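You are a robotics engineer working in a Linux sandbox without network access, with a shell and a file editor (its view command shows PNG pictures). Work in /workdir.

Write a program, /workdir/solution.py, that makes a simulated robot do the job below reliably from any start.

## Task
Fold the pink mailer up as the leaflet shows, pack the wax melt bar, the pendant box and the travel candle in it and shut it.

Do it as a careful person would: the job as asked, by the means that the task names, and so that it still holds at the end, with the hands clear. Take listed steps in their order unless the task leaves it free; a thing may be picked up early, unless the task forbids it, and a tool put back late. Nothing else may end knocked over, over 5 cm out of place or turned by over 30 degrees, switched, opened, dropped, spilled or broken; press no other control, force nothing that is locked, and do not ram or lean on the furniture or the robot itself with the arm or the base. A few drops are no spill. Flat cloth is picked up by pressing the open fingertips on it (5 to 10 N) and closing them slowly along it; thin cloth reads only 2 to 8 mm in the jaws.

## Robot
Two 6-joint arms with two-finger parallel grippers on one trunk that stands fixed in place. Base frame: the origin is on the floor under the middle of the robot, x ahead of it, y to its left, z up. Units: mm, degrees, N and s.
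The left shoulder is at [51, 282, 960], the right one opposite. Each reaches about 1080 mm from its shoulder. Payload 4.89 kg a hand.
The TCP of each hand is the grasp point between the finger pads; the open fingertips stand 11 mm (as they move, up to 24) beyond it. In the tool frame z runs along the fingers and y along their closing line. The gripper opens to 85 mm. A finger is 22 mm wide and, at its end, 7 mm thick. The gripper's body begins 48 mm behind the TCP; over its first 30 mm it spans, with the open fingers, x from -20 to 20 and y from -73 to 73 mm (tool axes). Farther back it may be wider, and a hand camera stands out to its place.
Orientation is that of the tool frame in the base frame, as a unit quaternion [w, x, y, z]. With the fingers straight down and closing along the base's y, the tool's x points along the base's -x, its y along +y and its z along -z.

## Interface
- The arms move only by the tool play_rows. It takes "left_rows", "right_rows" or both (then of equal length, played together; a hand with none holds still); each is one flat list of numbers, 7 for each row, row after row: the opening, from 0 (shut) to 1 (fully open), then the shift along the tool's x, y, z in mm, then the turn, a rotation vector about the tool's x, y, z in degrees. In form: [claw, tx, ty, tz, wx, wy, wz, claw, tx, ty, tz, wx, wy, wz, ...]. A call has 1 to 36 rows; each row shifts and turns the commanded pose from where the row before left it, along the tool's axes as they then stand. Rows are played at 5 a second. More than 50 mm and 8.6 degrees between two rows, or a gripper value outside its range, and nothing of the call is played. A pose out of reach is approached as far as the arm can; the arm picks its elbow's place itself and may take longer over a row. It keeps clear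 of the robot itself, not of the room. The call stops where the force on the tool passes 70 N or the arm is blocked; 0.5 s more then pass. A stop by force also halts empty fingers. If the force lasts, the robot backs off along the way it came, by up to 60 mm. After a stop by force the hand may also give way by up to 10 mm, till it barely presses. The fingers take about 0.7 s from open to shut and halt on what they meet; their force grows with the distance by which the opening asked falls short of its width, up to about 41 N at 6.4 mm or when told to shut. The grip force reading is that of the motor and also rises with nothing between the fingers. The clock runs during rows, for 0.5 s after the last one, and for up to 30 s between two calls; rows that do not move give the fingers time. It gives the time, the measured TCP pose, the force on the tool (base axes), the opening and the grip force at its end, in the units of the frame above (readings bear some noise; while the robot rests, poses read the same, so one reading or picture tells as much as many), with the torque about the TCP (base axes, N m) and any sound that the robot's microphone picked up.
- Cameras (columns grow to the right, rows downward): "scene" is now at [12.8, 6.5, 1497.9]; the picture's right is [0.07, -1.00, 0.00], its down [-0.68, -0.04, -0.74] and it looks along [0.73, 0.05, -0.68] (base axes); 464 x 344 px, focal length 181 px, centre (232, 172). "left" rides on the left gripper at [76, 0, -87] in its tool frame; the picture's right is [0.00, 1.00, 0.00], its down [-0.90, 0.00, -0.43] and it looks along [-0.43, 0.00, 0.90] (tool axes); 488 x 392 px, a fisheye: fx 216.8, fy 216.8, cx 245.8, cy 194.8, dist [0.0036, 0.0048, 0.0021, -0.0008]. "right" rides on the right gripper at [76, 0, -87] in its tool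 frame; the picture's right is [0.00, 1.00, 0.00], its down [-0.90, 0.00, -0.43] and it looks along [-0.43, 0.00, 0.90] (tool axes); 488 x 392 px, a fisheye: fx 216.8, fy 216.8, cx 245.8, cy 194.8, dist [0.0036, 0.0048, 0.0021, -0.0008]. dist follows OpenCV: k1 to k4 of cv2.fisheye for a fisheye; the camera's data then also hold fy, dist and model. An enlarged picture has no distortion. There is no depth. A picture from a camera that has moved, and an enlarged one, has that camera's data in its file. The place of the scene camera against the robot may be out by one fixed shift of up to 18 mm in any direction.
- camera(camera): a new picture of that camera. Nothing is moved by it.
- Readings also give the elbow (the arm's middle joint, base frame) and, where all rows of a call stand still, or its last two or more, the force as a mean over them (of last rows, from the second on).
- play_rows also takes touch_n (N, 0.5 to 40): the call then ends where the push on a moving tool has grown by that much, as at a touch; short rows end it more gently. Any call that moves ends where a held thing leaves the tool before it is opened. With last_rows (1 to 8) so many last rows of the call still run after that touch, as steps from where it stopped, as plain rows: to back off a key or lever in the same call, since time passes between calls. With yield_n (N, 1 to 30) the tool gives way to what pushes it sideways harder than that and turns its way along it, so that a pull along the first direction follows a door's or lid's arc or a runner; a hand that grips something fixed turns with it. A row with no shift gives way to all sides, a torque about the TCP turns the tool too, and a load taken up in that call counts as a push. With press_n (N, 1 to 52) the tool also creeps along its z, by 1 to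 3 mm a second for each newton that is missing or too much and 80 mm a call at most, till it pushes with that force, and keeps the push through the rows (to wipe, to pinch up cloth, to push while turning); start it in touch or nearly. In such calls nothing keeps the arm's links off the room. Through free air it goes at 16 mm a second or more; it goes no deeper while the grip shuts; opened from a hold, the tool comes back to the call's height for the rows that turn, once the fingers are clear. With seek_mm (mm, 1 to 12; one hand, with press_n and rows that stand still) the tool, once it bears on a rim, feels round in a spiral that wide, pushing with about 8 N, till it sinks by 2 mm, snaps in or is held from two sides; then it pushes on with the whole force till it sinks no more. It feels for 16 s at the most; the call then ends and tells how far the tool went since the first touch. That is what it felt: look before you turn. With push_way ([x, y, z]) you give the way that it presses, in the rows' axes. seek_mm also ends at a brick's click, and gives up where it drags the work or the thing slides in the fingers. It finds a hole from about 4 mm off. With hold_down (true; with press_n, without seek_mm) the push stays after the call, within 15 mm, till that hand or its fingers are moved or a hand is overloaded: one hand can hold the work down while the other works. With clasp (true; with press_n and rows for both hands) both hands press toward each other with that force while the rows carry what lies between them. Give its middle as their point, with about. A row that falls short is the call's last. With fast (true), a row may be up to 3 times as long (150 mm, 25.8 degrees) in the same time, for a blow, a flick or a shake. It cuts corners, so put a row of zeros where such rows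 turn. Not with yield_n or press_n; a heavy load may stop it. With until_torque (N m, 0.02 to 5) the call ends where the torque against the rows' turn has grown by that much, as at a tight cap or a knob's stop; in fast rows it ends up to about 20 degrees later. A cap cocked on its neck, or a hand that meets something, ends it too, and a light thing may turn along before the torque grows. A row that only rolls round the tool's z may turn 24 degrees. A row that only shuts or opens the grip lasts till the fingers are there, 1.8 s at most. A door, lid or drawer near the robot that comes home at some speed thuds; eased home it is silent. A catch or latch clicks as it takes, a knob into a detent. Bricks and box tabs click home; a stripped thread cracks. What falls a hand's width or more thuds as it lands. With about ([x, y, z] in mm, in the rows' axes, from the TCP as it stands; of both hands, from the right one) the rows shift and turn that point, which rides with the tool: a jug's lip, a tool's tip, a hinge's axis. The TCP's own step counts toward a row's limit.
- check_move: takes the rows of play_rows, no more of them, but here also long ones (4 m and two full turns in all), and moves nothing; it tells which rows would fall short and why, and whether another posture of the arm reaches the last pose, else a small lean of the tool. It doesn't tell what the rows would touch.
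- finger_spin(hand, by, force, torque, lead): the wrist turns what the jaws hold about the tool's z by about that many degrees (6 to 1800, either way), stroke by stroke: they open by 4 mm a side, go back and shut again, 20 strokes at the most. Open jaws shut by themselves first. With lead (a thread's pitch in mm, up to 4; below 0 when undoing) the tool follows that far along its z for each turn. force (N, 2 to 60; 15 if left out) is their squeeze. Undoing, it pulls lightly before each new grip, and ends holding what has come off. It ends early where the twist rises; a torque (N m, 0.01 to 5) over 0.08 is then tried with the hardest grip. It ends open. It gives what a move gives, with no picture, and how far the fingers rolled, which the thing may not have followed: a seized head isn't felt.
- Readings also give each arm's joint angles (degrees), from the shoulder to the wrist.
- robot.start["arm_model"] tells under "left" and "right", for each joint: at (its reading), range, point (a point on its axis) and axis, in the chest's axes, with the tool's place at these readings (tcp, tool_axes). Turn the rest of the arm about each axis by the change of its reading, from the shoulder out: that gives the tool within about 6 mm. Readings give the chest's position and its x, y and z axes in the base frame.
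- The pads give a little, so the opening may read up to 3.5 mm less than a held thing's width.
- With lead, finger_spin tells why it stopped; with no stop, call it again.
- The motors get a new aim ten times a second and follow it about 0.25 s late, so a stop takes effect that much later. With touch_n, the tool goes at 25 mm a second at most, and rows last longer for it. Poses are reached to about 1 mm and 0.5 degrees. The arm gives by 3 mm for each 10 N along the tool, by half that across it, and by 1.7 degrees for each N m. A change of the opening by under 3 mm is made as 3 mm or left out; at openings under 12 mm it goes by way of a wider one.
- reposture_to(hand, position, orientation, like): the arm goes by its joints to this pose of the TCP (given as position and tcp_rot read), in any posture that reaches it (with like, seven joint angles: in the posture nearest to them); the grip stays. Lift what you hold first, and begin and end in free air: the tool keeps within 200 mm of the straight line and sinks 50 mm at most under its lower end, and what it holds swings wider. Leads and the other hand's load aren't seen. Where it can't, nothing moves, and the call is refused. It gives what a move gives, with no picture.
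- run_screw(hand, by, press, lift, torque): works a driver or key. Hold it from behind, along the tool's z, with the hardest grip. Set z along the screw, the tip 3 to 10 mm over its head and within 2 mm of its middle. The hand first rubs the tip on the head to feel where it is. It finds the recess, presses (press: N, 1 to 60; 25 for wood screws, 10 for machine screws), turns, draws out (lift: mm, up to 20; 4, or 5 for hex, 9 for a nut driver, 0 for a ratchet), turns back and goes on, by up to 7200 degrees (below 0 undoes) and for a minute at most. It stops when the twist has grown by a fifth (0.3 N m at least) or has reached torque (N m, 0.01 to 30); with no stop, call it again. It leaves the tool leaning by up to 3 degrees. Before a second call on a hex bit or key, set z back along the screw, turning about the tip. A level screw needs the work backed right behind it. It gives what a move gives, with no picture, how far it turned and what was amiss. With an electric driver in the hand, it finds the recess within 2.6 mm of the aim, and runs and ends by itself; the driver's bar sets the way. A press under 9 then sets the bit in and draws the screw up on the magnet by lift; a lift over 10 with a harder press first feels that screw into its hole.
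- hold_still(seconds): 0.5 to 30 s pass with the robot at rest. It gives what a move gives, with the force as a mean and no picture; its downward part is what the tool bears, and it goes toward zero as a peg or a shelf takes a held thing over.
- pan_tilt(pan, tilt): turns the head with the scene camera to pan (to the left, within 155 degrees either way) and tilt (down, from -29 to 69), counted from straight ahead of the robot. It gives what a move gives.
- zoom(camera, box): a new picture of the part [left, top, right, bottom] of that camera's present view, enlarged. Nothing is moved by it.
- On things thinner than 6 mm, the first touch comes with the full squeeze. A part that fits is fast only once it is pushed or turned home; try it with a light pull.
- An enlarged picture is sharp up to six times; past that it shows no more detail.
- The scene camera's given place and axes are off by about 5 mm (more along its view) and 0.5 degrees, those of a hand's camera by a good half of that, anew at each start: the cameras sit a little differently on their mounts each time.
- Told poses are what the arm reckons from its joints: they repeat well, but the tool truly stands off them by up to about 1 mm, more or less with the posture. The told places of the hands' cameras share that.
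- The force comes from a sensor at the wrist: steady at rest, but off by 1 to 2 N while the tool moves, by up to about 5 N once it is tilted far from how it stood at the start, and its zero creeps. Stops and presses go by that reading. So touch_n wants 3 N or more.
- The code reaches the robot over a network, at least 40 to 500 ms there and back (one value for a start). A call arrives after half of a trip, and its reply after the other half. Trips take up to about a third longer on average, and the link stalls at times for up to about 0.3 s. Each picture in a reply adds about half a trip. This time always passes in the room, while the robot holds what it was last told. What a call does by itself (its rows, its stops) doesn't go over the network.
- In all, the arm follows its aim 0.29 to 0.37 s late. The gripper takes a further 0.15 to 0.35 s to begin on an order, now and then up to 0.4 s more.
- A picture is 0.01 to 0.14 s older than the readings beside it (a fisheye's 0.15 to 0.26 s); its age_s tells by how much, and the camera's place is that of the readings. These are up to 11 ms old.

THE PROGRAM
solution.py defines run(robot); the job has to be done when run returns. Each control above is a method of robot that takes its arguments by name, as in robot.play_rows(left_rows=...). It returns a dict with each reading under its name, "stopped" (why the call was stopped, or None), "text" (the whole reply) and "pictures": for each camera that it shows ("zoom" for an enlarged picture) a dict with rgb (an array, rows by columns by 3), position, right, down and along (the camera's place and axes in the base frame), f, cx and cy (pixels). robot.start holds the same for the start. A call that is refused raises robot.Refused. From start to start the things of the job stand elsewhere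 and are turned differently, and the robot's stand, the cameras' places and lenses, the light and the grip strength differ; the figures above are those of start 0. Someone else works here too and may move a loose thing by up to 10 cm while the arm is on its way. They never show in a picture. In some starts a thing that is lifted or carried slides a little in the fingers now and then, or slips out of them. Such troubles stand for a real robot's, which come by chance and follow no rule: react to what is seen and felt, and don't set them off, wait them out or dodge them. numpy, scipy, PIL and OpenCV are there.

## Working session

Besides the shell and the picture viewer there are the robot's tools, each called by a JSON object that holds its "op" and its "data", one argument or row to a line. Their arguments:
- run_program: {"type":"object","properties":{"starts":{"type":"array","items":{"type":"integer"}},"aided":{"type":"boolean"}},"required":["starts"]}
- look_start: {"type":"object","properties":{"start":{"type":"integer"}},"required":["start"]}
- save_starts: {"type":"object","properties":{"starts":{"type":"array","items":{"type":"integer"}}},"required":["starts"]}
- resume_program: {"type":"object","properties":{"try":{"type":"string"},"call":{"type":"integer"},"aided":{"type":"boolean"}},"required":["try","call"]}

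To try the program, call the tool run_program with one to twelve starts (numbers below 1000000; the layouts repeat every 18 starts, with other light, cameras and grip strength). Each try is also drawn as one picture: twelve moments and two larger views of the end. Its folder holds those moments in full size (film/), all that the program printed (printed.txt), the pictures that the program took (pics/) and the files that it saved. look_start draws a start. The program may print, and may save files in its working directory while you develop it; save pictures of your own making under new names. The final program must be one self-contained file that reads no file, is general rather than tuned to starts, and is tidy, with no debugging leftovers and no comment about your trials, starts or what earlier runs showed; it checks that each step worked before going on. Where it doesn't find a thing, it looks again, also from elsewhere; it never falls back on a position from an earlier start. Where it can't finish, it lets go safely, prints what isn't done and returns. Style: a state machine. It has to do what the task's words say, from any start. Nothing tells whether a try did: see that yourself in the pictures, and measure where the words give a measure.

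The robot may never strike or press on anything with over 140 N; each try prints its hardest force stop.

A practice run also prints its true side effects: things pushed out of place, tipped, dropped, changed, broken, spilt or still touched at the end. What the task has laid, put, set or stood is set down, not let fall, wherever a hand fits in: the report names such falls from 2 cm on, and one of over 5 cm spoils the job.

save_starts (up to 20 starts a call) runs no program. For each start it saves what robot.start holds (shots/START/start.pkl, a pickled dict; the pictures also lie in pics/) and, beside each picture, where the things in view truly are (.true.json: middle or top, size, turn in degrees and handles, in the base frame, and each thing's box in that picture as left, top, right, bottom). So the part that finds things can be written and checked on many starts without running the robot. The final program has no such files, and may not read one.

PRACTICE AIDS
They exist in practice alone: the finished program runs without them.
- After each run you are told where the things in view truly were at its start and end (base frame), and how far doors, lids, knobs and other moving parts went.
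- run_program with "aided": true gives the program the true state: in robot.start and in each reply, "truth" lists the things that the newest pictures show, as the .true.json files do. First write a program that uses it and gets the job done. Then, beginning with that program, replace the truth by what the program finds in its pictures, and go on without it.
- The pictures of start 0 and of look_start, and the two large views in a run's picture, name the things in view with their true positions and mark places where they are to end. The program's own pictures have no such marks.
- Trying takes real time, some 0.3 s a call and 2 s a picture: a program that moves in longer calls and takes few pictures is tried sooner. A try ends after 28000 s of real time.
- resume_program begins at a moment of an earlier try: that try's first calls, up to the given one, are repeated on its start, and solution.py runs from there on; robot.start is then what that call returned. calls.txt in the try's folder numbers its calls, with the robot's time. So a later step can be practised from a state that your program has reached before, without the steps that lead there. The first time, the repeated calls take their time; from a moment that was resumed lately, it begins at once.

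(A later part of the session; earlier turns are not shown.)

```bash
cd /workdir; cat src/e_job.py
```

```text
# ---------------------------------------------------------------------------------------------
# The job: each step gives True if it worked, False to be tried again, or a step to go back to
# ---------------------------------------------------------------------------------------------

RIGHT_SHOULDER = np.array([51.0, -282.0, 960.0])
FOLDING_BAND = (150.0, 245.0)  # the base's y, where both arms reach all folds
PACKING_Y = 170.0
TRAY_FLOOR = 4.0
HOVER = 90.0
CLEARANCE = 12.0  # between a thing and each open finger
ENTRY = -8.0  # the v at which the right hand passes the left one's body
ROOM = 73.5  # how far to each side things may lie and leave room for the lid's wings
SIDE_PANELS = ("outer", "top", "inner")
FIND, SHUT_LID = "find the blank", "shut the lid"
ROLL = {side: f"roll the {name} side wall over" for side, name in NAMES.items()}


class Job:
    def __init__(self, robot):
        self.arms = {side: Arm(robot, side) for side in (LEFT, RIGHT)}
        self.left, self.right = self.arms[LEFT], self.arms[RIGHT]
        self.box = None  # the mailer's frame
        self.folds = {}
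        self.calibrated = False
        self.edge_view = None  # shows the table's front edge
        self.goal = None  # where the blank is to lie for folding
        self.pinching = None  # the side whose hand pinches the front wall
        self.lean = 0.0  # of the right hand, about its closing line, with what it carries
        self.places = {}  # of the things in the box, by name

    # -- finding the blank and drawing it to the table's edge --

    def spot_blank(self, view, regions):
        """Before the cameras are calibrated, the blank may look higher or lower than it lies."""
        looks = mailer_looks({})
        frame, score = max((search(view, looks, CARD, region, 6.0, steps(-180, 175, 5))
                            for region in regions), key=lambda match: match[1])
        frame, share = align([view], frame, looks, 0 if self.calibrated else 30,
                             reaches=(12, 8, 5, 3, 2, 2))
        found = score > 0.35 and share > 0.55
        if found:
            self.box = frame
        return found

    def find_blank(self):
        heights = [self.goal.origin[2]] if self.goal else steps(600, 900, 20)
        regions = [(Frame([750, 100, height], 0), 300, 500) for height in heights]
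        for arm, shift in ((self.left, (0, 0)), (self.right, (0, 0)), (self.left, (60, 120)),
                           (self.left, (40, -240)), (self.right, (100, -100))):
            if self.spot_blank(arm.look(BASE, arm.aim.shifted(*shift).opened(1)), regions):
                return True
        return False

    def find_edge(self):
        """The camera stays over the table, so that it sees the top's edge and not the front."""
        for u, v in () if self.goal else ((-10, 0), (20, 130), (20, -130)):
            self.edge_view = self.left.look(Frame(self.box.origin, 0), tips_at(u, v, 260, DOWN, 1))
            if not self.spot_blank(self.edge_view, [(self.box, 200, 200)]):
                return FIND
            # The blank is drawn away from the tray, if sideways at all.
            if self.choose_goal(np.clip(self.box.origin[1] + 20, *FOLDING_BAND)):
                break
        return self.goal is not None

    def choose_goal(self, y):
        """The front wall is to overhang the table's edge."""
        edge, strength = find_table_edge(self.edge_view, self.box.origin[2])
        found = strength > 0.22
        if found:
            self.goal = edge.shifted(62, y - edge.origin[1])
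        return found

    def draw_blank(self, tolerance):
        """The open fingertips press on the blank and slide it."""
        left = self.left
        for drawn in range(6):
            view = left.look(self.box, tips_at(15, 0, 200, DOWN, 1))
            if not self.spot_blank(view, [(self.box, 200, 200)]):
                return FIND
            u, v, _ = self.goal.to_local(self.box.origin)
            askew = wrap(self.goal.yaw - self.box.yaw)
            if (drawn or self.calibrated) and max(abs(u), abs(v) / 3, 1.5 * abs(askew)) < tolerance:
                return True
            left.move(self.box, tips_at(15, 0, 50, DOWN, 1), tips_at(15, 0, 25, DOWN, 1))
            if not left.lower(45, 4, pace=2):
                return FIND
            left.stay(3, press_n=10)
            height = left.tips(BASE)[2] - CARD
            self.box, self.goal = self.box.at_height(height), self.goal.at_height(height)
            # The blank turns only while it slides, and then lags: a short way is made longer.
            shift = self.goal.origin - self.box.origin
            detour = 30 * Y * (np.linalg.norm(shift) < 50)
            halfway = Frame(self.box.origin + shift / 2 + detour, self.box.yaw + 0.7 * askew)
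            beyond = Frame(self.goal.origin + 0.04 * shift, self.box.yaw + 1.25 * askew)
            held = left.here(self.box)
            left.move(BASE, halfway.pose_to_base(held), beyond.pose_to_base(held),
                      pace=8, turn_pace=2, press_n=10)
            left.move(BASE, left.aim.shifted(z=25))
            self.box = self.goal
        return False

    def calibrate(self):
        """Views of the blank from all round tell how the hand cameras sit and how they tint."""
        box, views = self.box.at_height(self.goal.origin[2]), []
        for side, arm in self.arms.items():
            views += [arm.look(box, overhead(side, roll)) for roll in (90, 10, -70)]
            arm.move(box, parked(side).shifted(v=side * 60))
        box, share = align(views, box, mailer_looks({}), 0, [self.left.mount, self.right.mount])
        self.calibrated = share > 0.6
        if not self.calibrated:
            self.left.mount[:] = self.right.mount[:] = 0
            return FIND
        self.left.cast *= views[0].colour_cast()
        self.right.cast *= views[3].colour_cast()
        self.box = box
        self.choose_goal(self.goal.origin[1])
        return True

    # -- folding --

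    def inspect(self, side):
        """Look down on the mailer and bring its frame up to date.

        With the walls up, one view tells little about v: there only a clear shift counts."""
        view = self.arms[side].look(self.box, overhead(side))
        frame, share = align([view], self.box, mailer_looks(self.folds))
        aside = frame.to_local(self.box.origin)[1]
        if share > 0.4:
            self.box = frame.shifted(v=aside) if "front" in self.folds and abs(aside) < 7 else frame
        return view

    def measure_fold(self, side, name):
        view = self.inspect(side)
        self.folds[name], _ = fold_angle(view, self.box, self.folds, name)
        return self.folds[name]

    def slide_box(self, frame):
        """The hand that pinches the front wall slides the box."""
        arm = self.arms[self.pinching]
        arm.move(frame, arm.here(self.box), pace=6, turn_pace=1)
        self.box = frame

    def square_to_edge(self):
        """The side walls are to overhang the table's edge far enough for a finger."""
        square = self.goal.shifted(-45, self.goal.to_local(self.box.origin)[1])
        if abs(square.to_local(self.box.origin)[0]) > 3 or abs(wrap(square.yaw - self.box.yaw)) > 1.5:
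            self.slide_box(square)

    def fold_back_wall(self):
        """Pressed on its overhang, the blank tips up so that the left finger gets under its far end."""
        left, right, box = self.left, self.right, self.box
        under = back_stroke(11)
        left.move(box, under.shifted(v=90, z=110), under.shifted(v=70))
        right.move(box, tips_at(-170, -150, 200, tool_axes(30), 0.6), flat_hold(-135, 55).shifted(v=-30),
                   flat_hold(-108, 6))
        right.move(box, flat_hold(-108, -12), pace=1.5)
        left.move(box, under, pace=15)
        right.move(box, flat_hold(-108, 6), pace=2)
        right.move(box, flat_hold(-100, 25), flat_hold(-27, 30), pace=10)
        right.move(box, flat_hold(-27, 3), pace=3)
        right.hold_down(25)
        left.move(box, *map(back_stroke, steps(11, 170, 2)))
        left.wait(SETTING_TIME)
        left.move(box, *map(back_stroke, steps(168, 111, 3)))
        left.move(box, back_stroke(111).shifted(u=40), pace=5)
        left.move(box, tips_at(95, 180, 85, tool_axes(50, 70, -15)), parked(LEFT))
        right.move(box, flat_hold(-27, 18), pace=5)
        right.move(box, flat_hold(-177, 48).shifted(v=-55))
        self.folds = {"back": 95, "lid": LID_AT_REST, **both("back ear", -40)}
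        if self.measure_fold(LEFT, "back") > 80:
            return True
        if self.folds["back"] > 20:
            return False
        self.folds = {}
        return FIND

    def fold_front_wall(self):
        """The right hand turns the wall up, keeps it, and draws the side walls over the table's edge."""
        right, box = self.right, self.box
        self.left.move(box, parked(LEFT))
        angle = self.folds.get("front", 0)
        first, upright = front_pinch(RIGHT, angle).opened(0.4), front_pinch(RIGHT)
        right.move(box, first.backed(70))
        right.move(box, first, pace=12)
        right.grip(0)
        if right.holds_card():
            swing = [front_pinch(RIGHT, each) for each in steps(angle, 90, 3)]
            right.move(box, *swing, upright.shifted(z=4))
            right.lower(9, 4, pace=0.6)
            landed = box.pose_to_local(right.measured()).point[2]
            right.move(box, upright.shifted(z=landed + 0.7 - upright.point[2]), pace=5)
            self.folds["front"], self.pinching = 90, RIGHT
            self.square_to_edge()
        if right.holds_card():
            self.inspect(LEFT)
            return True
        self.pinching = None
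        right.grip(0.4)
        right.move(BASE, right.aim.backed(70), pace=12)
        self.measure_fold(LEFT, "front")
        return False

    def take_over(self, side):
        """This side's hand pinches the front wall, and the other lets it go."""
        arm, pinch = self.arms[side], front_pinch(side)
        arm.move(self.box, parked(side), pinch.backed(110).opened(0.3))
        arm.move(self.box, pinch.opened(0.3), pace=15)
        arm.grip(0)
        if not arm.holds_card():
            self.unpinch(side)
            self.inspect(side)
            return False
        self.unpinch(-side)
        self.pinching = side
        return True

    def unpinch(self, side):
        arm = self.arms[side]
        arm.grip(0.3)
        arm.move(BASE, arm.aim.backed(110), pace=15)
        arm.move(self.box, parked(side))

    def fold_front_ear(self, side):
        arm, box = self.arms[side], self.box
        first = front_ear_stroke(side, -20)
        arm.move(box, first.shifted(z=170), first.shifted(z=90))
        arm.move(box, first, pace=15)
        arm.move(box, *(front_ear_stroke(side, angle) for angle in steps(-20, 156, 5)))
        arm.wait(SETTING_TIME)
        arm.move(box, *(front_ear_stroke(side, angle) for angle in steps(156, 80, 7)))
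        arm.move(box, front_ear_stroke(side, 80).shifted(v=side * 15, z=100), pace=12)
        self.folds["front ear", side] = 92
        return self.measure_fold(side, ("front ear", side)) > 72

    def fold_back_ear(self, side):
        arm, box = self.arms[side], self.box
        first = back_ear_stroke(side, -70)
        arm.move(box, parked(side), first.shifted(-20, side * 110, 90), first.backed(55))
        arm.move(box, first, pace=15)
        arm.move(box, *(back_ear_stroke(side, angle) for angle in steps(-70, 163, 5)))
        arm.wait(SETTING_TIME)
        arm.move(box, *(back_ear_stroke(side, angle, 14) for angle in steps(163, 80, 7.5)))
        arm.move(box, back_ear_stroke(side, 80, 14).shifted(v=side * 15, z=100), pace=12)
        self.folds.update({"back": 88, ("back ear", side): 94})
        return self.measure_fold(side, ("back ear", side)) > 72

    def square_back_wall(self):
        """A back wall that leans out lifts its ears, and they would prop the side walls' tops up."""
        right, box, behind = self.right, self.box, back_push(70)
        way_in = [parked(RIGHT), behind.shifted(10, -130, 90), behind.shifted(10, -70)]
        right.move(box, *way_in)
        right.move(box, behind, pace=15)
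        right.move(box, back_push(91.5), pace=1.5, touch_n=5)
        right.move(box, behind, pace=5)
        right.move(box, *reversed(way_in))

    def roll_side_wall(self, side):
        self.square_to_edge()
        if side == RIGHT:  # once locked, this wall keeps the back wall square for the other
            self.square_back_wall()
        return self.roll_again(side) if ("outer", side) in self.folds else self.roll_from_flat(side)

    def roll_from_flat(self, side):
        """The finger comes up from under the overhang, passes over the ears and goes down inside."""
        arm, box = self.arms[side], self.box
        arm.clicks = 0
        under = side_stroke(side, 0).shifted(z=-16)
        arm.move(box, parked(side), under.shifted(-25, side * 70, 120), under.shifted(-25, side * 50))
        arm.move(box, under, pace=12)
        arm.move(box, *(side_stroke(side, total) for total in steps(0, 140, 4)),
                 *(side_stroke(side, 140, opening) for opening in steps(0, 0.6, 0.05)))
        arm.move(box, *(side_stroke(side, total, 0.6) for total in steps(140, 225, 2.5)))
        lies_flat = arm.look().shows_pink(box, [(-35, side * v, 0) for v in steps(170, 220, 10)]).all()
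        if lies_flat:
            arm.move(BASE, arm.aim.shifted(z=120), pace=15)
            self.inspect(side)
        return not lies_flat

    def roll_again(self, side):
        """The jaws go astride a side wall that did not lock, however far it has sprung back."""
        arm, box = self.arms[side], self.box
        outer, _ = fold_angle(arm.look(box, overhead(side)), box, self.folds, ("outer", side))
        stroke = [side_raise(side, angle) for angle in steps(np.clip(outer, 30, 90), 90, 3)]
        arm.move(box, stroke[0].backed(90))
        arm.move(box, stroke[0], pace=10)
        arm.move(box, *stroke, *(side_stroke(side, total, 0.6) for total in steps(198, 225, 2.5)))
        return True

    def lock_side_wall(self, side):
        """A hard squeeze brings the tabs over their slots, a push on the top clicks them home."""
        arm, box = self.arms[side], self.box
        arm.move(box, *(side_squeeze(side, gap) for gap in (47, 43, 39, 35, 31, 28, 28)), pace=10)
        arm.move(box, *(side_squeeze(side, gap) for gap in (22, 16, 0, 0, 0, 0, 0)))
        for wiggle in (0, 4, -4, 4, -4):  # frees tabs that stick on the floor
            arm.move(box, *[side_squeeze(side, 0).shifted(wiggle, 0, abs(wiggle))] * 2)
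            if arm.reading("finger_gap") < 12:
                # The jaws feel where the wall is. Both arms give way to a push between them.
                felt = arm.tips(box)[1] + 0.3 * arm.reading("contact_force") @ box.axes[:, 1]
                box = self.box = box.shifted(v=felt - side * WALL_MIDDLE)
                arm.stay(4, press_n=8)  # so that the tabs sink in as the grip slackens
< truncated lines 301-360 >
....length == item.width else wrap(place.yaw - bearing, 180)
        frame = Frame(place.origin, bearing + askew)
        further = 3 * turn(Z, -askew) @ X
        opening = (item.width + 2 * CLEARANCE) / JAWS
        for lean in steps(0, 30, 1.5):
            around = touching(np.zeros(3), Z, tool_axes(lean, 180 - askew), opening)
            if self.right.reaches(frame, around.backed(HOVER).shifted(*further), around.shifted(*further)):
                break
        self.lean = lean * np.cos(np.radians(askew))
        return frame, around

    def spot_nearby(self, item, frame, around):
        return spot(self.right.look(frame, around.backed(HOVER)), item, (frame, 130, 130))

    def take(self, item):
        right = self.right
        place = self.find_item(item)
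        for _ in range(3):
            if place is None:
                return False
            frame, around = self.plan_grasp(item, place)
            place = self.spot_nearby(item, frame, around)
            if place and np.linalg.norm(place.origin - frame.origin) < 15:
                break
        else:
            return False
        frame, around = self.plan_grasp(item, place)
        right.move(frame, around.backed(35), pace=20)
        if not right.move(frame, around.backed(5), pace=4, touch_n=6):
            right.lower(13, 3.5, pace=1.2)
        # The fingers stop on the tray, on the table beside it, on its rim, or on a thing.
        stop = frame.pose_to_local(right.measured()).point[2] - around.point[2]
        if stop > 8.5:
            self.make_room(item, frame, around)
            return False
        grasp = gripping(item, 0, 0, max(min(stop, 0), stop + 0.8 - item.held_at), around.axes)
        right.move(frame, grasp.opened(around.opening))
        right.grip(grasp.opening)
        right.stay(2)
        right.carrying = right.holds(item.width)
        if right.carrying:
            right.move(BASE, right.aim.backed(34), pace=10)
        if not right.carrying:
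            right.grip(around.opening)
            right.move(frame, around.backed(HOVER))
        return right.carrying

    def make_room(self, item, frame, around):
        """If the thing lies where it was aimed at, it is moved away from what stopped a finger."""
        right = self.right
        unloaded = right.reading("torque")
        right.stay(6, press_n=6)
        away = -np.sign((right.reading("torque") - unloaded) @ frame.axes[:, 0])
        place = self.spot_nearby(item, frame, around)
        if place and np.linalg.norm(place.origin - frame.origin) < 6:
            frame = Frame(place.origin, frame.yaw)
            if not self.push_from_gap(item, frame, around, away):
                self.slide_by_top(item, frame, around, away)
            right.move(BASE, right.aim.backed(HOVER), pace=20)

    def push_from_gap(self, item, frame, around, away):
        """A fingertip feels for the gap beside the thing and pushes from there."""
        for clearance in (2, 0.5, 3.5, -1, 5):
            level_with_top = around.shifted(0, away * (CLEARANCE - clearance), item.height)
            self.right.move(frame, level_with_top.shifted(z=12), pace=20)
            in_gap = not self.right.move(frame, level_with_top.shifted(z=-5), pace=1.5, touch_n=3)
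            if in_gap:
                self.right.move(frame, level_with_top.shifted(0, away * 22, -5), pace=3)
                return True
            self.right.move(frame, self.right.here(frame).shifted(z=8), pace=4)
        return False

    def slide_by_top(self, item, frame, around, away):
        """The press is light, or the tray would slide along."""
        right, on_top = self.right, touching(item.height * Z, Z, around.axes)
        right.move(frame, on_top.backed(50), on_top.backed(8), pace=20)
        right.lower(16, 3)
        right.stay(3, press_n=2)
        right.move(frame, right.here(frame).shifted(v=away * 20), pace=3, press_n=2)

    def offset_in_hand(self, item, pose):
        """How far the thing sits off the middle of the grip along the fingers' width."""
        foot = self.box.shifted(*pose.backed(-tip_reach(pose.opening)).point).shifted(z=-item.held_at)
        place = spot(self.right.look(self.box, pose), item, (foot, 30, 5), least_share=0.15)
        return foot.to_local(place.origin)[0] if place else 0.0

    def lay_in(self, item):
        """The knuckles fit between the side walls only near the middle, so things are set down there."""
        right, box = self.right, self.box
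        axes = tool_axes(self.lean)
        start = right.here(box)
        beside = gripping(item, 0, -230, 36, axes)
        right.move(box, start.shifted(v=min(0, -250 - start.point[1])), beside, pace=30)
        if right.carrying:
            u = 2.5 - self.offset_in_hand(item, beside)
            v = item.end * 16 if item.end else (self.inner_edge(BAR) + self.inner_edge(PENDANT)) / 2
            entry, rest = gripping(item, u, ENTRY, CARD, axes), gripping(item, u, v, CARD, axes)
            right.carrying = right.holds(item.width)
        if right.carrying:
            right.move(box, beside.shifted(v=30, z=52), entry.shifted(z=85), pace=25)
        if right.carrying:
            way_down = entry.shifted(z=30), rest.shifted(z=24), rest.shifted(z=16)
            if not right.move(box, *way_down, pace=5, touch_n=6):
                right.lower(22, 3.5)
            if right.carrying and right.here(box).point[2] > rest.point[2] + 35:
                right.move(box, entry.shifted(z=85), beside.shifted(v=30, z=52), pace=15)
                return False
            right.carrying = False
            right.grip((item.width + 8) / JAWS)
            self.leave_box()
        else:
            right.move(BASE, right.aim.shifted(z=100))
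        return self.seen_in_box(item) or f"take the {item.name}"

    def leave_box(self):
        right = self.right
        risen = right.here(self.box).shifted(z=22)
        centred = risen.shifted(v=ENTRY - risen.point[1])
        right.move(self.box, risen, centred, pace=10)
        right.move(self.box, centred.shifted(-10, 0, 70), centred.shifted(-10, -30, 130), pace=25)

    def seen_in_box(self, item):
        """Note where this thing and those before it lie in the box; tell whether it is there."""
        view = self.inspect(RIGHT)
        for other in ITEMS[:ITEMS.index(item) + 1]:
            place = spot(view, other, (self.box.shifted(z=CARD), 35, 70))
            if place:
                self.places[other.name] = place
        return place is not None

    def inner_edge(self, item):
        """The v of the side that a thing in the box turns to the middle."""
        place = self.places[item.name]
        askew = np.radians(wrap(place.yaw - self.box.yaw, 180))
        return self.box.to_local(place.origin)[1] - item.end * item.width / 2 / np.cos(askew)

    def push_aside(self, item):
        right, axes = self.right, tool_axes(4)
        wanted, further = ROOM - item.width, 1.0
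        for _ in range(3):
            box = self.box
            u = box.to_local(self.places[item.name].origin)[0]
            entry = tips_at(u, ENTRY, 40, axes)
            behind = tips_at(u, self.inner_edge(item) - item.end * (PAD + 5), 14.5, axes)
            right.move(box, entry.shifted(-10, -30, 120), entry.shifted(-10, 0, 60), entry,
                       behind.shifted(z=20), pace=25)
            right.move(box, behind, pace=4, touch_n=5)
            right.move(box, tips_at(u, item.end * (wanted + further - PAD), 14.5, axes), pace=3)
            right.move(box, right.here(box).shifted(v=-item.end * 4))
            self.leave_box()
            if not self.seen_in_box(item):
                break
            short = wanted - item.end * self.inner_edge(item)
            if short < 1.5:
                return True
            further += min(short, 2.5)
        return False

    # -- shutting --

    def fold_wing(self, side):
        arm, box = self.arms[side], self.box
        first = wing_stroke(side, -25)
        arm.move(box, parked(side), first.shifted(-50, side * 90, 60), first.shifted(0, side * 60, 40))
        arm.move(box, first, pace=15)
        arm.move(box, *(wing_stroke(side, angle) for angle in steps(-25, 156, 5)))
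        arm.wait(SETTING_TIME)
        arm.move(box, *(wing_stroke(side, angle) for angle in steps(156, 75, 7.5)))
        arm.move(box, wing_stroke(side, 75).shifted(-10, side * 50, 40), pace=15)
        self.folds["wing", side] = 92
        return self.measure_fold(side, ("wing", side)) > 72

    def change_rim_hand(self):
        if not self.hold_rim(RIGHT):
            self.release_rim(RIGHT)
            return False
        self.release_rim(LEFT)
        return True

    def fold_tuck(self):
        """As the flap is folded, the lid is bent back so that it comes to rest wide open."""
        left, box = self.left, self.box
        first = tuck_pinch(LID_AT_REST, 0).opened(0.6)
        left.move(box, parked(LEFT).shifted(z=60), first.backed(55).shifted(-40, 80), first.backed(55))
        left.move(box, first, pace=15)
        left.grip(0)
        pinched = left.holds_card()
        if pinched:
            left.move(box, *map(tuck_pinch, np.linspace(LID_AT_REST, -25, 25), np.linspace(0, 118, 25)))
            left.wait(SETTING_TIME)
            left.move(box, *map(tuck_pinch, np.linspace(-25, -20, 11), np.linspace(118, 68, 11)))
            self.folds["tuck"] = 66
        left.grip(0.5)
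        left.move(BASE, left.aim.backed(50), pace=15)
        return pinched

    def shut_lid(self):
        left, box = self.left, self.box
        angles = np.concatenate([steps(LID_AT_REST, 63, 2), steps(64, 78, 1)])
        stroke = [lid_stroke(angle) for angle in angles if angle > min(self.folds["lid"], 80) - 6]
        left.move(box, stroke[0].shifted(-20, 0, 45), stroke[0].shifted(z=15))
        left.move(box, *stroke)
        left.move(box, *map(lid_stroke, steps(78, 98, 1.5)), touch_n=20)
        left.wait(SETTING_TIME)
        left.move(BASE, left.aim.shifted(z=24), pace=3)
        left.move(box, lid_stroke(90).shifted(z=185), pace=15)
        return self.lid_is_shut()

    def lid_is_shut(self):
        """Seen level with the rim, a lid that is not shut stands out above it."""
        level = tips_at(0, 200, 118, tool_axes(75, 90, -90))
        view = self.left.look(self.box, level.shifted(z=130), level)
        self.left.move(self.box, tips_at(-20, 180, 250, tool_axes(20, 90, -90), 0.5))
        angles = steps(-20, 86, 1)
        edge = [outer_face({"back": 90, "lid": angle}, "lid", LID_HINGE + 90, 80)[0] for angle in angles]
        self.folds["lid"] = min(angles[view.shows_pink(self.box, edge)], default=90)
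        return self.folds["lid"] == 90

    def clear_hands(self):
        self.release_rim(RIGHT)
        self.right.wait(3)
        if self.lid_is_shut():
            return True
        self.hold_rim(RIGHT)
        return SHUT_LID

    def back_away(self, side):
        """After a stop by force, the hand makes room and looks at the mailer again."""
        arm = self.arms[side]
        arm.move(BASE, arm.aim.backed(60), arm.aim.backed(60).shifted(z=100), pace=10)
        if not arm.carrying:
            self.inspect(side)

    def let_go(self):
        """Set down what is carried, open the hands and draw them back."""
        for arm in self.arms.values():
            with suppress(Blocked, arm.robot.Refused):
                if arm.carrying:
                    arm.lower(120, 4, pace=4)
                arm.carrying = False
                arm.grip(min(1.0, arm.measured().opening + 0.2))
                arm.move(BASE, arm.aim.backed(90), pace=10)


# ---------------------------------------------------------------------------------------------
# The state machine
# ---------------------------------------------------------------------------------------------

def state(name, action, *arguments):
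    return State(name, action, arguments)


def side_wall_states(side):
    return [state(ROLL[side], Job.roll_side_wall, side),
            state(f"lock the {NAMES[side]} side wall", Job.lock_side_wall, side)]


def item_states(item):
    states = [state(f"take the {item.name}", Job.take, item),
              state(f"lay the {item.name} in", Job.lay_in, item)]
    return states + [state(f"push the {item.name} aside", Job.push_aside, item)] * bool(item.end)


State = namedtuple("State", "name action arguments")
STATES = [
    state(FIND, Job.find_blank),
    state("find the table's edge", Job.find_edge),
    state("draw the blank near", Job.draw_blank, 20),
    state("calibrate the cameras", Job.calibrate),
    state("draw the blank to the table's edge", Job.draw_blank, 4),
    state("fold the back wall", Job.fold_back_wall),
    state("fold the front wall", Job.fold_front_wall),
    state("fold the left back ear", Job.fold_back_ear, LEFT),
    state("fold the left front ear", Job.fold_front_ear, LEFT),
    state("pass the front wall to the left hand", Job.take_over, LEFT),
    state("fold the right back ear", Job.fold_back_ear, RIGHT),
    state("fold the right front ear", Job.fold_front_ear, RIGHT),
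    *side_wall_states(RIGHT),
    state("pass the front wall to the right hand", Job.take_over, RIGHT),
    *side_wall_states(LEFT),
    state("set the box on the table", Job.set_on_table),
    *(each for item in ITEMS for each in item_states(item)),
    state("fold the right wing", Job.fold_wing, RIGHT),
    state("pass the rim to the right hand", Job.change_rim_hand),
    state("fold the left wing", Job.fold_wing, LEFT),
    state("fold the tuck flap", Job.fold_tuck),
    state(SHUT_LID, Job.shut_lid),
    state("clear the hands", Job.clear_hands),
]
TRIES = 6


def work(job, state, blocked):
    """Do a step. One stop by force in it counts as a failed try; a second one ends the job."""
    try:
        return state.action(job, *state.arguments)
    except Blocked as trouble:
        if state.name in blocked or trouble.side == job.pinching:
            raise
        print(f"Was stopped while trying to {state.name}: {trouble}")
        blocked.add(state.name)
        job.back_away(trouble.side)
        return False


def run(robot):
    job = Job(robot)
    names = [state.name for state in STATES]
    failures, blocked = Counter(), set()
    index = 0
    while index < len(STATES) and max(failures.values(), default=0) < TRIES:
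        name = names[index]
        try:
            outcome = work(job, STATES[index], blocked)
        except (Blocked, robot.Refused) as trouble:
            print(f"Could not {name}: {trouble}")
            break
        if outcome and not isinstance(outcome, str):
            index += 1
        else:
            failures[name] += 1
            print(f"Did not manage to {name} (try {failures[name]}).")
            index = names.index(outcome or name)
    if index < len(STATES):
        job.let_go()
        print("Not done: " + "; ".join(names[index:]) + ".")
    else:
        print("The mailer is folded, packed and shut.")
```

```bash
cd /workdir; sed -n 296,365p src/e_job.py; cat dev/build.sh; cat dev/st.sh; cat dev/ends.py
```

```text
            if arm.reading("finger_gap") < 12:
                # The jaws feel where the wall is. Both arms give way to a push between them.
                felt = arm.tips(box)[1] + 0.3 * arm.reading("contact_force") @ box.axes[:, 1]
                box = self.box = box.shifted(v=felt - side * WALL_MIDDLE)
                arm.stay(4, press_n=8)  # so that the tabs sink in as the grip slackens
                break
        arm.grip(0.3)
        over_wall = tips_at(0, side * WALL_MIDDLE, RIM + 6, tool_axes(10))
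        arm.move(box, over_wall.shifted(z=16).opened(0.3), pace=15)
        arm.move(box, over_wall.shifted(z=14), over_wall, pace=5)
        arm.stay(6, press_n=22)
        arm.move(BASE, arm.measured().shifted(z=35).opened(0), pace=15)
        if not arm.clicks:
            self.folds.update({(name, side): 55 for name in SIDE_PANELS})
            return ROLL[side]
        self.folds.update({(name, side): 90 for name in SIDE_PANELS})
        self.inspect(side)
        return True

    # -- packing --

    def hold_rim(self, side):
        """The rim is narrow, so the hand first feels for the wall."""
        arm, touch, hold = self.arms[side], wall_touch(side), rim_hold(side)
        arm.move(self.box, parked(side), touch.shifted(0, side * 30, 70), touch.shifted(v=side * 12))
        if arm.move(self.box, touch.shifted(v=-side * 10), pace=1, touch_n=4):
            self.box = self.box.shifted(v=self.box.pose_to_local(arm.measured()).point[1] - touch.point[1])
        clear = touch.shifted(v=side * 5)
        arm.move(self.box, clear, clear.shifted(z=30), hold.shifted(z=12), pace=12)
        arm.move(self.box, hold.shifted(z=3), pace=4)
        arm.hold_down(20)
        return abs(arm.tips(self.box)[2] - RIM) < 8

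    def release_rim(self, side):
        arm, pose = self.arms[side], rim_hold(side)
        arm.move(self.box, pose.shifted(z=12), pace=4)
        arm.move(self.box, pose.shifted(-10, side * 50, 70), parked(side))

    def set_on_table(self):
        """The right hand slides the box fully onto the table, where the left holds it by its rim."""
        self.slide_box(self.goal.shifted(28, PACKING_Y - self.goal.origin[1]))
        self.inspect(LEFT)
        if not self.hold_rim(LEFT):
            self.release_rim(LEFT)
            return False
        self.unpinch(RIGHT)
        self.pinching = None
        return True

    def find_item(self, item):
        table = self.box.shifted(100, -370, TRAY_FLOOR)
        for u, v in ((130, -340), (90, -250), (60, -470), (200, -350), (-20, -300)):
            view = self.right.look(self.box, tips_at(u, v, 230, DOWN, 1))
            place = spot(view, item, (table, 280, 280))
            if place:
                return place
        return None

    def plan_grasp(self, item, place):
        """A frame at the thing and the open hand's pose with a fingertip at its foot's height.

        The camera is on the robot's side, and the hand leans no more than the arm's reach needs."""
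        away = place.origin - RIGHT_SHOULDER
        bearing = np.degrees(np.arctan2(away[1], away[0]))
        askew = 0 if item.length == item.width else wrap(place.yaw - bearing, 180)
        frame = Frame(place.origin, bearing + askew)
        further = 3 * turn(Z, -askew) @ X
        opening = (item.width + 2 * CLEARANCE) / JAWS
        for lean in steps(0, 30, 1.5):
            around = touching(np.zeros(3), Z, tool_axes(lean, 180 - askew), opening)
#!/bin/bash
# build.sh [shim]: writes solution.py
cd /workdir; cat src/[a-e]_*.py > src/main.txt; cp src/main.txt solution.py
if [ -n "$1" ]; then cat dev/shim.py >> solution.py; for x in "${@:2}"; do echo "$x" >> solution.py; done; fi
python3 -m py_compile solution.py && wc -l solution.py
#!/bin/bash
# st.sh RUN: one line per state
grep '=>' /workdir/runs/$1/log.txt | sed -E 's/real [0-9]+//; s/ +/ /g; s/\[ /[/g' | python3 -c "
import sys,re
for l in sys.stdin:
    m=re.match(r'=> (.*?): (\S+).*? (\d+)s (.*)',l); rest=m.group(4); k=rest.rfind('box ['); print(m.group(1)[:26].ljust(26),m.group(2)[:5],m.group(3),rest[k+4:].strip())"
import sys,glob,os
from PIL import Image, ImageDraw
runs=sorted(glob.glob(f'/workdir/runs/{sys.argv[1]}_start*'))
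W,H=250,200
cols=2; rows=(len(runs)+cols-1)//cols
out=Image.new('RGB',(3*W*cols,H*rows))
for k,r in enumerate(runs):
    pics=sorted(glob.glob(r+'/pics/*.png'))
    a=Image.open(pics[-3]); b=Image.open(pics[-1]); f=Image.open(r+'/film.png')
    tiles=[a.crop((140,40,360,216)).resize((W,H)), b.crop((110,60,380,276)).resize((W,H)), f.crop((740,660,1140,980)).resize((W,H))]
    for i,t in enumerate(tiles): out.paste(t,((k%cols)*3*W+i*W,(k//cols)*H))
    ImageDraw.Draw(out).text(((k%cols)*3*W+3,(k//cols)*H+3),os.path.basename(r),fill=(255,255,0))
out.save('/workdir/view/a.png')
```

```bash
cd /workdir; cat src/d_arm.py; cat dev/shim.py
```

```text
# ---------------------------------------------------------------------------------------------
# The hands
# ---------------------------------------------------------------------------------------------

MOST_ROWS = 36
JAWS = 85.0
PAD = 6.4
DOWN = np.diag([-1.0, 1.0, -1.0])


class Blocked(Exception):
    """A move was stopped by force."""

    def __init__(self, side, reason):
        super().__init__(f"the {NAMES[side]} hand was {reason}")
        self.side = side


def tip_reach(opening):
    """How far the fingertips stand beyond the TCP; they swing on links."""
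    return np.sqrt(57.2 ** 2 - (opening * JAWS / 2 - 5) ** 2) - 32.5


def tool_axes(lean=0.0, toward=180.0, roll=0.0, side=LEFT):
    """Fingers down and camera to the front, then rolled about the vertical, then with the hand's
    body leant toward an azimuth (0 is +u, 90 is +v). For the right side the mirror image."""
    return turn(turn(Z, side * toward) @ Y, lean) @ turn(Z, side * roll) @ DOWN


def tips_at(u, v, z, axes=DOWN, opening=0.0):
    """The pose with the middle between the fingertips at this place."""
    return Pose(np.array([u, v, z], float), axes, opening).backed(tip_reach(opening))


def touching(point, normal, axes, opening=0.0, finger=0):
    """The pose in which a fingertip touches a plane over this point of it.

    finger: 1 or -1 for the finger on that side of the tool's y, 0 for the two together."""
    half, reach = opening * JAWS / 2, tip_reach(opening)
    end = ((11, 0, 0), (11, PAD, 0), (7, PAD, 7), (7, 13, 9))
    corners = np.array([[sign * x, which * (half + y), reach - back] for x, y, back in end
                        for sign in (1, -1) for which in ((finger,) if finger else (1, -1))])
    middle = np.array([0, finger * (half + PAD / 2), reach])
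    stand_off = -((corners - middle) @ axes.T @ normal).min()
    return Pose(point + stand_off * np.asarray(normal) - axes @ middle, axes, opening)


def spaced(start, poses, pace, turn_pace):
    """The way through the poses in steps of at most this shift and turn."""
    path = []
    for pose in poses:
        shift, spin = pose.point - start.point, turn_between(start.axes, pose.axes)
        count = max(np.linalg.norm(shift) / pace, np.linalg.norm(spin) / turn_pace, 1)
        path += [Pose(start.point + part * shift, start.axes @ turn(spin, part), pose.opening)
                 for part in np.linspace(0, 1, int(np.ceil(count - 1e-6)) + 1)[1:]]
        start = pose
    return path


def rows_along(start, poses):
    rows = []
    for pose in poses:
        rows += [pose.opening, *start.axes.T @ (pose.point - start.point),
                 *turn_between(start.axes, pose.axes)]
        start = pose
    return [float(number) for number in rows]


class Arm:
    """One arm. It keeps the commanded pose (aim), from which the rows of the next call start."""

    def __init__(self, robot, side):
        self.robot = robot
        self.side = side
        self.name = NAMES[side]
        self.mount = np.zeros(6)
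        self.cast = np.ones(3)
        self.reply = robot.start
        self.aim = self.measured()
        self.carrying = False
        self.clicks = 0

    def listen(self, reply):
        """Count the clicks heard during a call; gives the reply on."""
        self.clicks += sum(line.count("click") for line in reply["text"].splitlines()
                           if line.startswith("heard"))
        return reply

    def reading(self, name):
        return np.array(self.reply[f"{self.name}_{name}"], float)

    def measured(self):
        axes = Rotation.from_quat(np.roll(self.reading("tcp_rot"), -1)).as_matrix()
        return Pose(self.reading("position"), axes, min(1.0, float(self.reading("finger_gap")) / JAWS))

    def here(self, frame):
        return frame.pose_to_local(self.aim)

    def tips(self, frame):
        """Where the fingertips are measured to be."""
        pose = self.measured()
        return frame.to_local(pose.backed(-tip_reach(pose.opening)).point)

    def move(self, frame, *poses, pace=40.0, turn_pace=8.0, **options):
        """Go through the poses, by at most the pace a row. True if a touch ended the move.

        If what the hand carries leaves it, the move ends there and `carrying` turns False."""
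        path = spaced(self.aim, map(frame.pose_to_base, poses), pace, turn_pace)
        while path:
            catching_up = spaced(self.aim, path[:1], 49, 8.5)[:-1]
            stop = self.play((catching_up + path)[:MOST_ROWS], options)
            if stop and "as was asked" in stop:
                return True
            if stop and "left the tool" not in stop:
                raise Blocked(self.side, stop)
            if stop and self.carrying:
                self.carrying = False
                break
            # Card that comes off a finger, or a row out of reach, ends the call but not the move.
            last = re.search(r"(?:stopped in|arm can:) row (\d+)", self.reply["text"])
            played = int(last.group(1)) - bool(stop) if last else MOST_ROWS
            path = path[max(1, played - len(catching_up)):]
        return False

    def play(self, poses, options):
        rows = {f"{self.name}_rows": rows_along(self.aim, poses)}
        self.reply = self.listen(self.robot.play_rows(**rows, **options))
        # The robot's commanded pose is the measured one, but for what the arm gives under load.
        asked, now = poses[-1], self.measured()
        force = now.axes.T @ self.reading("contact_force")
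        give = now.axes @ (force * [0.15, 0.15, 0.3]) * (np.linalg.norm(force) > 2.5)
        shift, spin = now.point - give - asked.point, turn_between(asked.axes, now.axes)
        astray = np.linalg.norm(shift) > 1.3 or np.linalg.norm(spin) > 1.2
        trust = 1.0 if astray or self.reply["stopped"] or "press_n" in options else 0.35
        self.aim = Pose(asked.point + trust * shift, asked.axes @ turn(spin, trust), asked.opening)
        return self.reply["stopped"]

    def reaches(self, frame, *poses):
        rows = rows_along(self.aim, [frame.pose_to_base(pose) for pose in poses])
        return "short" not in self.robot.check_move(**{f"{self.name}_rows": rows})["text"]

    def stay(self, rows=1, **options):
        self.move(BASE, *[self.aim] * rows, **options)

    def grip(self, opening):
        self.move(BASE, self.aim.opened(opening))

    def holds(self, width):
        return bool(abs(self.reading("finger_gap") - width - 1) < 4 and self.reading("grip_force") > 5)

    def holds_card(self):
        return bool(1.5 < self.reading("finger_gap") < 5)

    def lower(self, depth, force, pace=1.5):
        """Go down by the depth at most, till the push has grown by the force. True on a touch."""
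        return self.move(BASE, self.aim.shifted(z=-depth), pace=pace, touch_n=force)

    def hold_down(self, force):
        self.stay(5, press_n=force, hold_down=True, push_way=[float(x) for x in -self.aim.axes[2]])

    def wait(self, seconds):
        self.reply = self.robot.hold_still(seconds=seconds)

    def look(self, frame=BASE, *poses):
        """Go through the poses, come to rest and take a picture."""
        if poses:
            self.move(frame, *poses, poses[-1], poses[-1])
        picture = self.listen(self.robot.camera(camera=self.name))["pictures"][self.name]
        return View(picture, self.mount, self.cast)


# ---------------------------------------------------------------------------------------------
# Hand poses for the folds, in the mailer's frame
# ---------------------------------------------------------------------------------------------

SETTING_TIME = 7.0
LID_AT_REST = -13.0


def both(name, angle):
    return {(name, side): angle for side in (LEFT, RIGHT)}


ERECTED = {"front": 90, "back": 88, "lid": LID_AT_REST, **both("front ear", 90), **both("back ear", 90),
           **both("outer", 90), **both("top", 90), **both("inner", 90)}


def overhead(side, roll=90.0):
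    """Clear above the mailer's side; rolled by 90 degrees, the camera is over the mailer."""
    return tips_at(10, side * 106, 230, tool_axes(roll=roll, side=side))


def parked(side):
    return tips_at(-10, side * 200, 200, tool_axes(20, 90, 0, side))


def flat_hold(u, z):
    """The right hand, leaning far to the front, with both open fingertips on the flat blank."""
    return touching(np.array([u, 0, z], float), Z, tool_axes(56), 0.6)


def back_stroke(angle):
    """The left finger lifts the back wall by the tuck flap, then slides down to push the wall."""
    radius = np.interp(angle, [84, 104], [188, 58])
    early, late = np.interp(angle, [62, 84], [0, 1]), np.interp(angle, [104, 134], [0, 1])
    axes = tool_axes(68 - 38 * late, 95 - 35 * early - 45 * late, 5 - 35 * early + 20 * late)
    folds = {"back": angle, "lid": np.interp(radius, [67, 188], [0, 10])}
    u = HALF_DEPTH + radius
    name = "tuck" if u > TUCK_HINGE else "lid" if u > LID_HINGE else "back"
    return touching(*outer_face(folds, name, u, 58 - 48 * late), axes)


def front_pinch(side, angle=90.0):
    """A pinch on the front wall from its free edge, the hand leaning out to its side."""
    fold = turn(Y, angle - 90)
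    place = np.array([-HALF_DEPTH, 0, CARD / 2]) + fold @ [0, side * 48, 36]
    return tips_at(*place, fold @ tool_axes(25, 90, -90, side))


def front_ear_stroke(side, angle):
    axes = tool_axes(np.interp(angle, [0, 90, 160], [14, 10, 8]),
                     np.interp(angle, [0, 90, 160], [140, 90, 70]), 0, side)
    name = "front ear", side
    return touching(*outer_face({"front": 90, name: angle}, name, -78.5, side * (EAR_HINGE + 36)), axes)


def back_ear_stroke(side, angle, height=26.0):
    """The finger comes in under the wing. It ends low, so that it does not tip the wall back."""
    if angle < 0:
        return back_ear_stroke(side, 0, height).shifted(-0.78 * angle, 0.3 * side * angle)
    axes = tool_axes(np.interp(angle, [10, 50, 100, 150], [57, 50, 24, 18]),
                     np.interp(angle, [0, 45, 100, 150], [72, 95, 125, 165]),
                     np.interp(angle, [0, 30], [-18, 0]), side)
    name, u = ("back ear", side), 52.5 + np.interp(angle, [70, 130], [height, 13])
    return touching(*outer_face({"back": 91, name: angle}, name, u, side * (EAR_HINGE + 36)), axes)


def back_push(angle):
    """The right finger behind the back wall, come in under the wing."""
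    return touching(*outer_face({"back": angle}, "back", HALF_DEPTH + 48, -76), tool_axes(62, -50))


def side_stroke(side, total, opening=0.0):
    """A finger on the inner wall raises the side and rolls it over; total sums its three creases."""
    outer = min(90.0, 0.87 * total)
    rest = (total - outer) / 2
    folds = {("outer", side): outer, ("top", side): min(rest, 90), ("inner", side): rest}
    axes = (turn(X, -side * np.interp(total, [15, 70, 150, 200, 235], [64, 48, 15, 15, 0]))
            @ tool_axes(np.interp(total, [70, 200], [16, 10])))
    u, v = np.interp(total, [15, 70], [-36, -4]), np.interp(total, [150, 180, 225], [214, 207, 219])
    finger = -side if opening else 0
    return touching(*outer_face(folds, ("inner", side), u, side * v), axes, opening, finger)


def side_raise(side, outer):
    """The open jaws astride a side wall that has sprung back, turned with it about its foot."""
    upright, swing = side_stroke(side, 198, 0.6), turn(X, side * (outer - 90))
    foot = PANELS["outer", side].hinge + CARD / 2 * Z
    return Pose(foot + swing @ (upright.point - foot), swing @ upright.axes, upright.opening)


def side_squeeze(side, gap):
    """The jaws astride the double wall, the outer finger keeping to the outer wall. Toward the
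    end they rise with the inner wall, whose tabs ride up on the floor."""
    return tips_at(-4, side * min(89.9, 96 - gap / 2), np.interp(gap, [0, 24, 51], [23, 20, 30]),
                   tool_axes(10), gap / JAWS)


def wall_touch(side):
    """Both open fingertips against a side wall from outside."""
    name = "outer", side
    return touching(*outer_face(ERECTED, name, -15, side * 143), rim_hold(side).axes, 0.6)


def rim_hold(side):
    """Both open fingertips on a side wall's top."""
    return tips_at(-15, side * 98, RIM - 0.8, tool_axes(22, 90, -90, side), 0.6)


def gripping(item, u, v, z, axes):
    """A light grip on a thing whose foot is at this place."""
    pose = touching(np.array([u, v, z + item.held_at]), Z, axes, item.width / JAWS)
    return pose.opened((item.width - 4) / JAWS)


def wing_stroke(side, angle):
    if angle < 0:
        return wing_stroke(side, 0).shifted(-0.78 * angle, 0.1 * side * angle)
    axes = tool_axes(np.interp(angle, [10, 50, 100, 150], [45, 40, 28, 18]),
                     np.interp(angle, [0, 45, 100, 150], [75, 95, 125, 165]),
                     np.interp(angle, [0, 30], [-15, 0]), side)
    name, u, v = ("wing", side), LID_HINGE + 44, side * (WING_HINGE + 42)
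    return touching(*outer_face({**ERECTED, name: angle}, name, u, v), axes)


def tuck_pinch(lid, tuck):
    """A pinch on the tuck flap from its end."""
    axes, shift = panel_place({**ERECTED, "lid": lid, "tuck": tuck}, "tuck")
    place = axes @ [TUCK_HINGE + 30, 20, CARD / 2] + shift
    return tips_at(*place, axes @ np.column_stack([Y, -Z, -X]))


def lid_stroke(angle):
    """The front finger of the open hand curls the tuck flap in behind the front wall and so draws
    the lid along; from there on the rear finger presses the lid down."""
    opening = 0.5
    if angle <= 63:
        folds = {**ERECTED, "lid": angle,
                 "tuck": np.interp(angle, [-13, 0, 15, 25, 35, 45], [66, 85, 98, 106, 111, 113])}
        axes = tool_axes(np.interp(angle, [29, 63], [0, 32]), 180, -90)
        return touching(*outer_face(folds, "tuck", TUCK_HINGE + 40, 0), axes, opening, -1)
    along = np.interp(angle, [63, 69, 78], [66, 66, 84])
    point, normal = outer_face({**ERECTED, "lid": angle}, "lid", LID_HINGE + along, 0)
    fall = point[2] + CARD / 2 - np.interp(angle, [63, 70, 90], [78, 76, 73])
    axes = tool_axes(np.degrees(np.arcsin(fall / (opening * JAWS + PAD))), 180, -90)
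    return touching(point, normal, axes, opening, 1)




# ======== dev shim ========
import pickle, time, json
np.set_printoptions(precision=1, suppress=True, linewidth=200)
OPT = {}
SH = {'left front ear':'LFE','right front ear':'RFE','left back ear':'LBE','right back ear':'RBE','front wall':'F','back wall':'B','left outer wall':'LO','right outer wall':'RO','left wall top':'LT','right wall top':'RT','left inner wall':'LI','right inner wall':'RI','lid':'lid','left lid wing':'LW','right lid wing':'RW','tuck flap':'T'}
class Spy:
    def __init__(s, robot):
        s.robot = robot; s.start = robot.start; s.Refused = robot.Refused; s.n = 0; s.T = {}; s.now = {}; s.job = None; s.state = ''; s.log = open('log.txt', 'w'); s.clock = 0; s.note(robot.start)
    def note(s, r):
        s.now = {t['name'].replace('pink mailer ', ''): t for t in r.get('truth', [])}; s.T.update(s.now); s.clock = r.get('clock', s.clock)
    def angles(s): return ' '.join(f"{v}={s.T[k]['now']:.0f}{'' if k in s.now else '?'}" for k, v in SH.items() if k in s.T and abs(s.T[k]['now']) > 1.5)
    def box(s):
        m = s.T.get('pink mailer')
        return Frame([*m['centre'][:2], 740], m['yaw'] + 90) if m else None
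    def boxerr(s):
        b = s.box()
        if b is None or s.job.box is None: return ''
        m = s.T['pink mailer']
        return f"box {b.origin[:2]} {b.yaw:.0f} z{m['centre'][2]:.0f} t{m['tilt']} err {b.to_local(s.job.box.origin)} {wrap(s.job.box.yaw - b.yaw):.1f}"
    def items(s):
        b = s.box()
        return ' '.join(f"{i.name.split()[1]}{b.to_local(s.T[i.name]['centre']).round()}{wrap(s.T[i.name]['yaw'] - b.yaw, 180):.0f}t{s.T[i.name]['tilt']}" for i in ITEMS if i.name in s.T and b)
    def __getattr__(s, name):
        def call(**kw):
            t0 = time.time(); r = getattr(s.robot, name)(**kw); s.n += 1; s.note(r)
            extra = [l for l in r.get('text', '').split('\n') if l.strip() and not l.startswith(('left_', 'right_', 'clock', 'chest', 'head', 'taken', 'truth', 'left joints', 'right joints')) and 'of its own' not in l]
            h = 'left' if 'left_rows' in kw else 'right' if 'right_rows' in kw else None; d = ''
            if name == 'play_rows':
                a = s.job.arms[LEFT if h == 'left' else RIGHT]; old = a.reply; a.reply = r
                d = f"{h[0]} {len(kw[h + '_rows']) // 7}r tips{a.tips(s.job.box or BASE)} F{a.reading('contact_force')} gap {a.reading('finger_gap'):.1f} grip {a.reading('grip_force'):.0f} " + ' '.join(f'{k}={v}' for k, v in kw.items() if k.endswith('_n')); a.reply = old
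            if name == 'camera':
                p = dict(r['pictures'][kw['camera']]); p['rgb'] = cv2.imencode('.png', p['rgb'])[1]; j = s.job
                pickle.dump(dict(pic=p, cam=kw['camera'], state=s.state, T=s.T, seen=list(s.now), box=j.box and (j.box.origin, j.box.yaw), folds=j.folds, mounts=[j.left.mount, j.right.mount], aims=[tuple(j.left.aim), tuple(j.right.aim)]), open(f'v{s.n:03d}.pkl', 'wb'))
            packing = any(i.name in s.state for i in ITEMS)
            if name == 'check_move' and 'short' in r['text']: return r
            print(f"  {s.n} {s.clock:.0f}s {name} {d} | {s.items() if packing else s.angles()}", *(l[:200] for l in extra), file=s.log, flush=True)
            return r
        return call
_run, _init, _play, _align, _search, _fa, _fe = run, Job.__init__, Arm.play, align, search, fold_angle, find_table_edge
def run(robot):
    global STATES, align, search, fold_angle, find_table_edge
    spy = Spy(robot); t0 = time.time()
    def init(job, r):
        _init(job, r); spy.job = job
        if 'resume' in OPT:
            d = pickle.load(open(OPT['resume'], 'rb')); spy.n = d['n']
            for k, v in d['frames'].items(): setattr(job, k, Frame(*v))
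            for k, v in d['plain'].items(): setattr(job, k, v)
            for a, (aim, mount, carrying) in zip((job.left, job.right), d['arms']): a.aim = Pose(*aim); a.mount[:] = mount; a.carrying = carrying
        if 'setup' in OPT: OPT['setup'](job)
    def play(arm, poses, options):
        stop = _play(arm, poses, options); d = arm.measured().point - poses[-1].point
        if not stop and 'press_n' not in options and np.linalg.norm(d) > 4 and np.linalg.norm(arm.reading('contact_force')) < 8: print('   SHORT', d, file=spy.log)
        return stop
    def align(views, frame, looks, *a, **k):
        f, sh = _align(views, frame, looks, *a, **k); print(f'   align {f.origin} {f.yaw:.1f} moved {f.origin - frame.origin} share {sh:.2f}', file=spy.log); return f, sh
    def search(*a):
        f, sc = _search(*a)
        if spy.state != 'find the blank': print(f'   search {f.origin} {f.yaw:.0f} score {sc:.2f}', file=spy.log)
        return f, sc
    def fold_angle(*a):
        r = _fa(*a); print(f'   fold {a[3]} {r[0]:.0f} score {r[1]:.2f}', file=spy.log); return r
    def find_table_edge(*a):
        r = _fe(*a); print(f'   edge {r[0].origin} {r[0].yaw:.2f} strength {r[1]:.2f}', file=spy.log); return r
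    Job.__init__ = init; Arm.play = play
    def wrapped(state):
        def action(job, *a):
            spy.state = state.name; print(f'== {state.name} (after call {spy.n})', file=spy.log)
            pickle.dump(dict(n=spy.n, frames={k: (v.origin, v.yaw) for k, v in vars(job).items() if isinstance(v, Frame)}, plain={k: v for k, v in vars(job).items() if isinstance(v, (int, float, str, list, type(None))) or k == 'folds'}, arms=[(tuple(x.aim), x.mount, x.carrying) for x in (job.left, job.right)]), open(f's{spy.n:03d}.pkl', 'wb'))
            ok = state.action(job, *a); packing = any(i.name in state.name for i in ITEMS)
            print(f"=> {state.name}: {ok} {spy.clock:.0f}s real {time.time() - t0:.0f} {spy.items() if packing else spy.angles()} {spy.boxerr()}", file=spy.log, flush=True)
            return ok
        return state._replace(action=action)
    names = [s.name for s in STATES]
    STATES = [wrapped(s) for s in STATES[names.index(OPT.get('first', names[0])):names.index(OPT.get('last', names[-1])) + 1] if not any(w in s.name for w in OPT.get('skip', ()))]
    _run(spy)
    print(spy.angles(), spy.items(), file=spy.log); spy.log.close()
```

```bash
cd /workdir; dev/build.sh shim; df -h /workdir | tail -1
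```

```text
1532 solution.py
/dev/vda        252G  2.2G   80G   3% /
```

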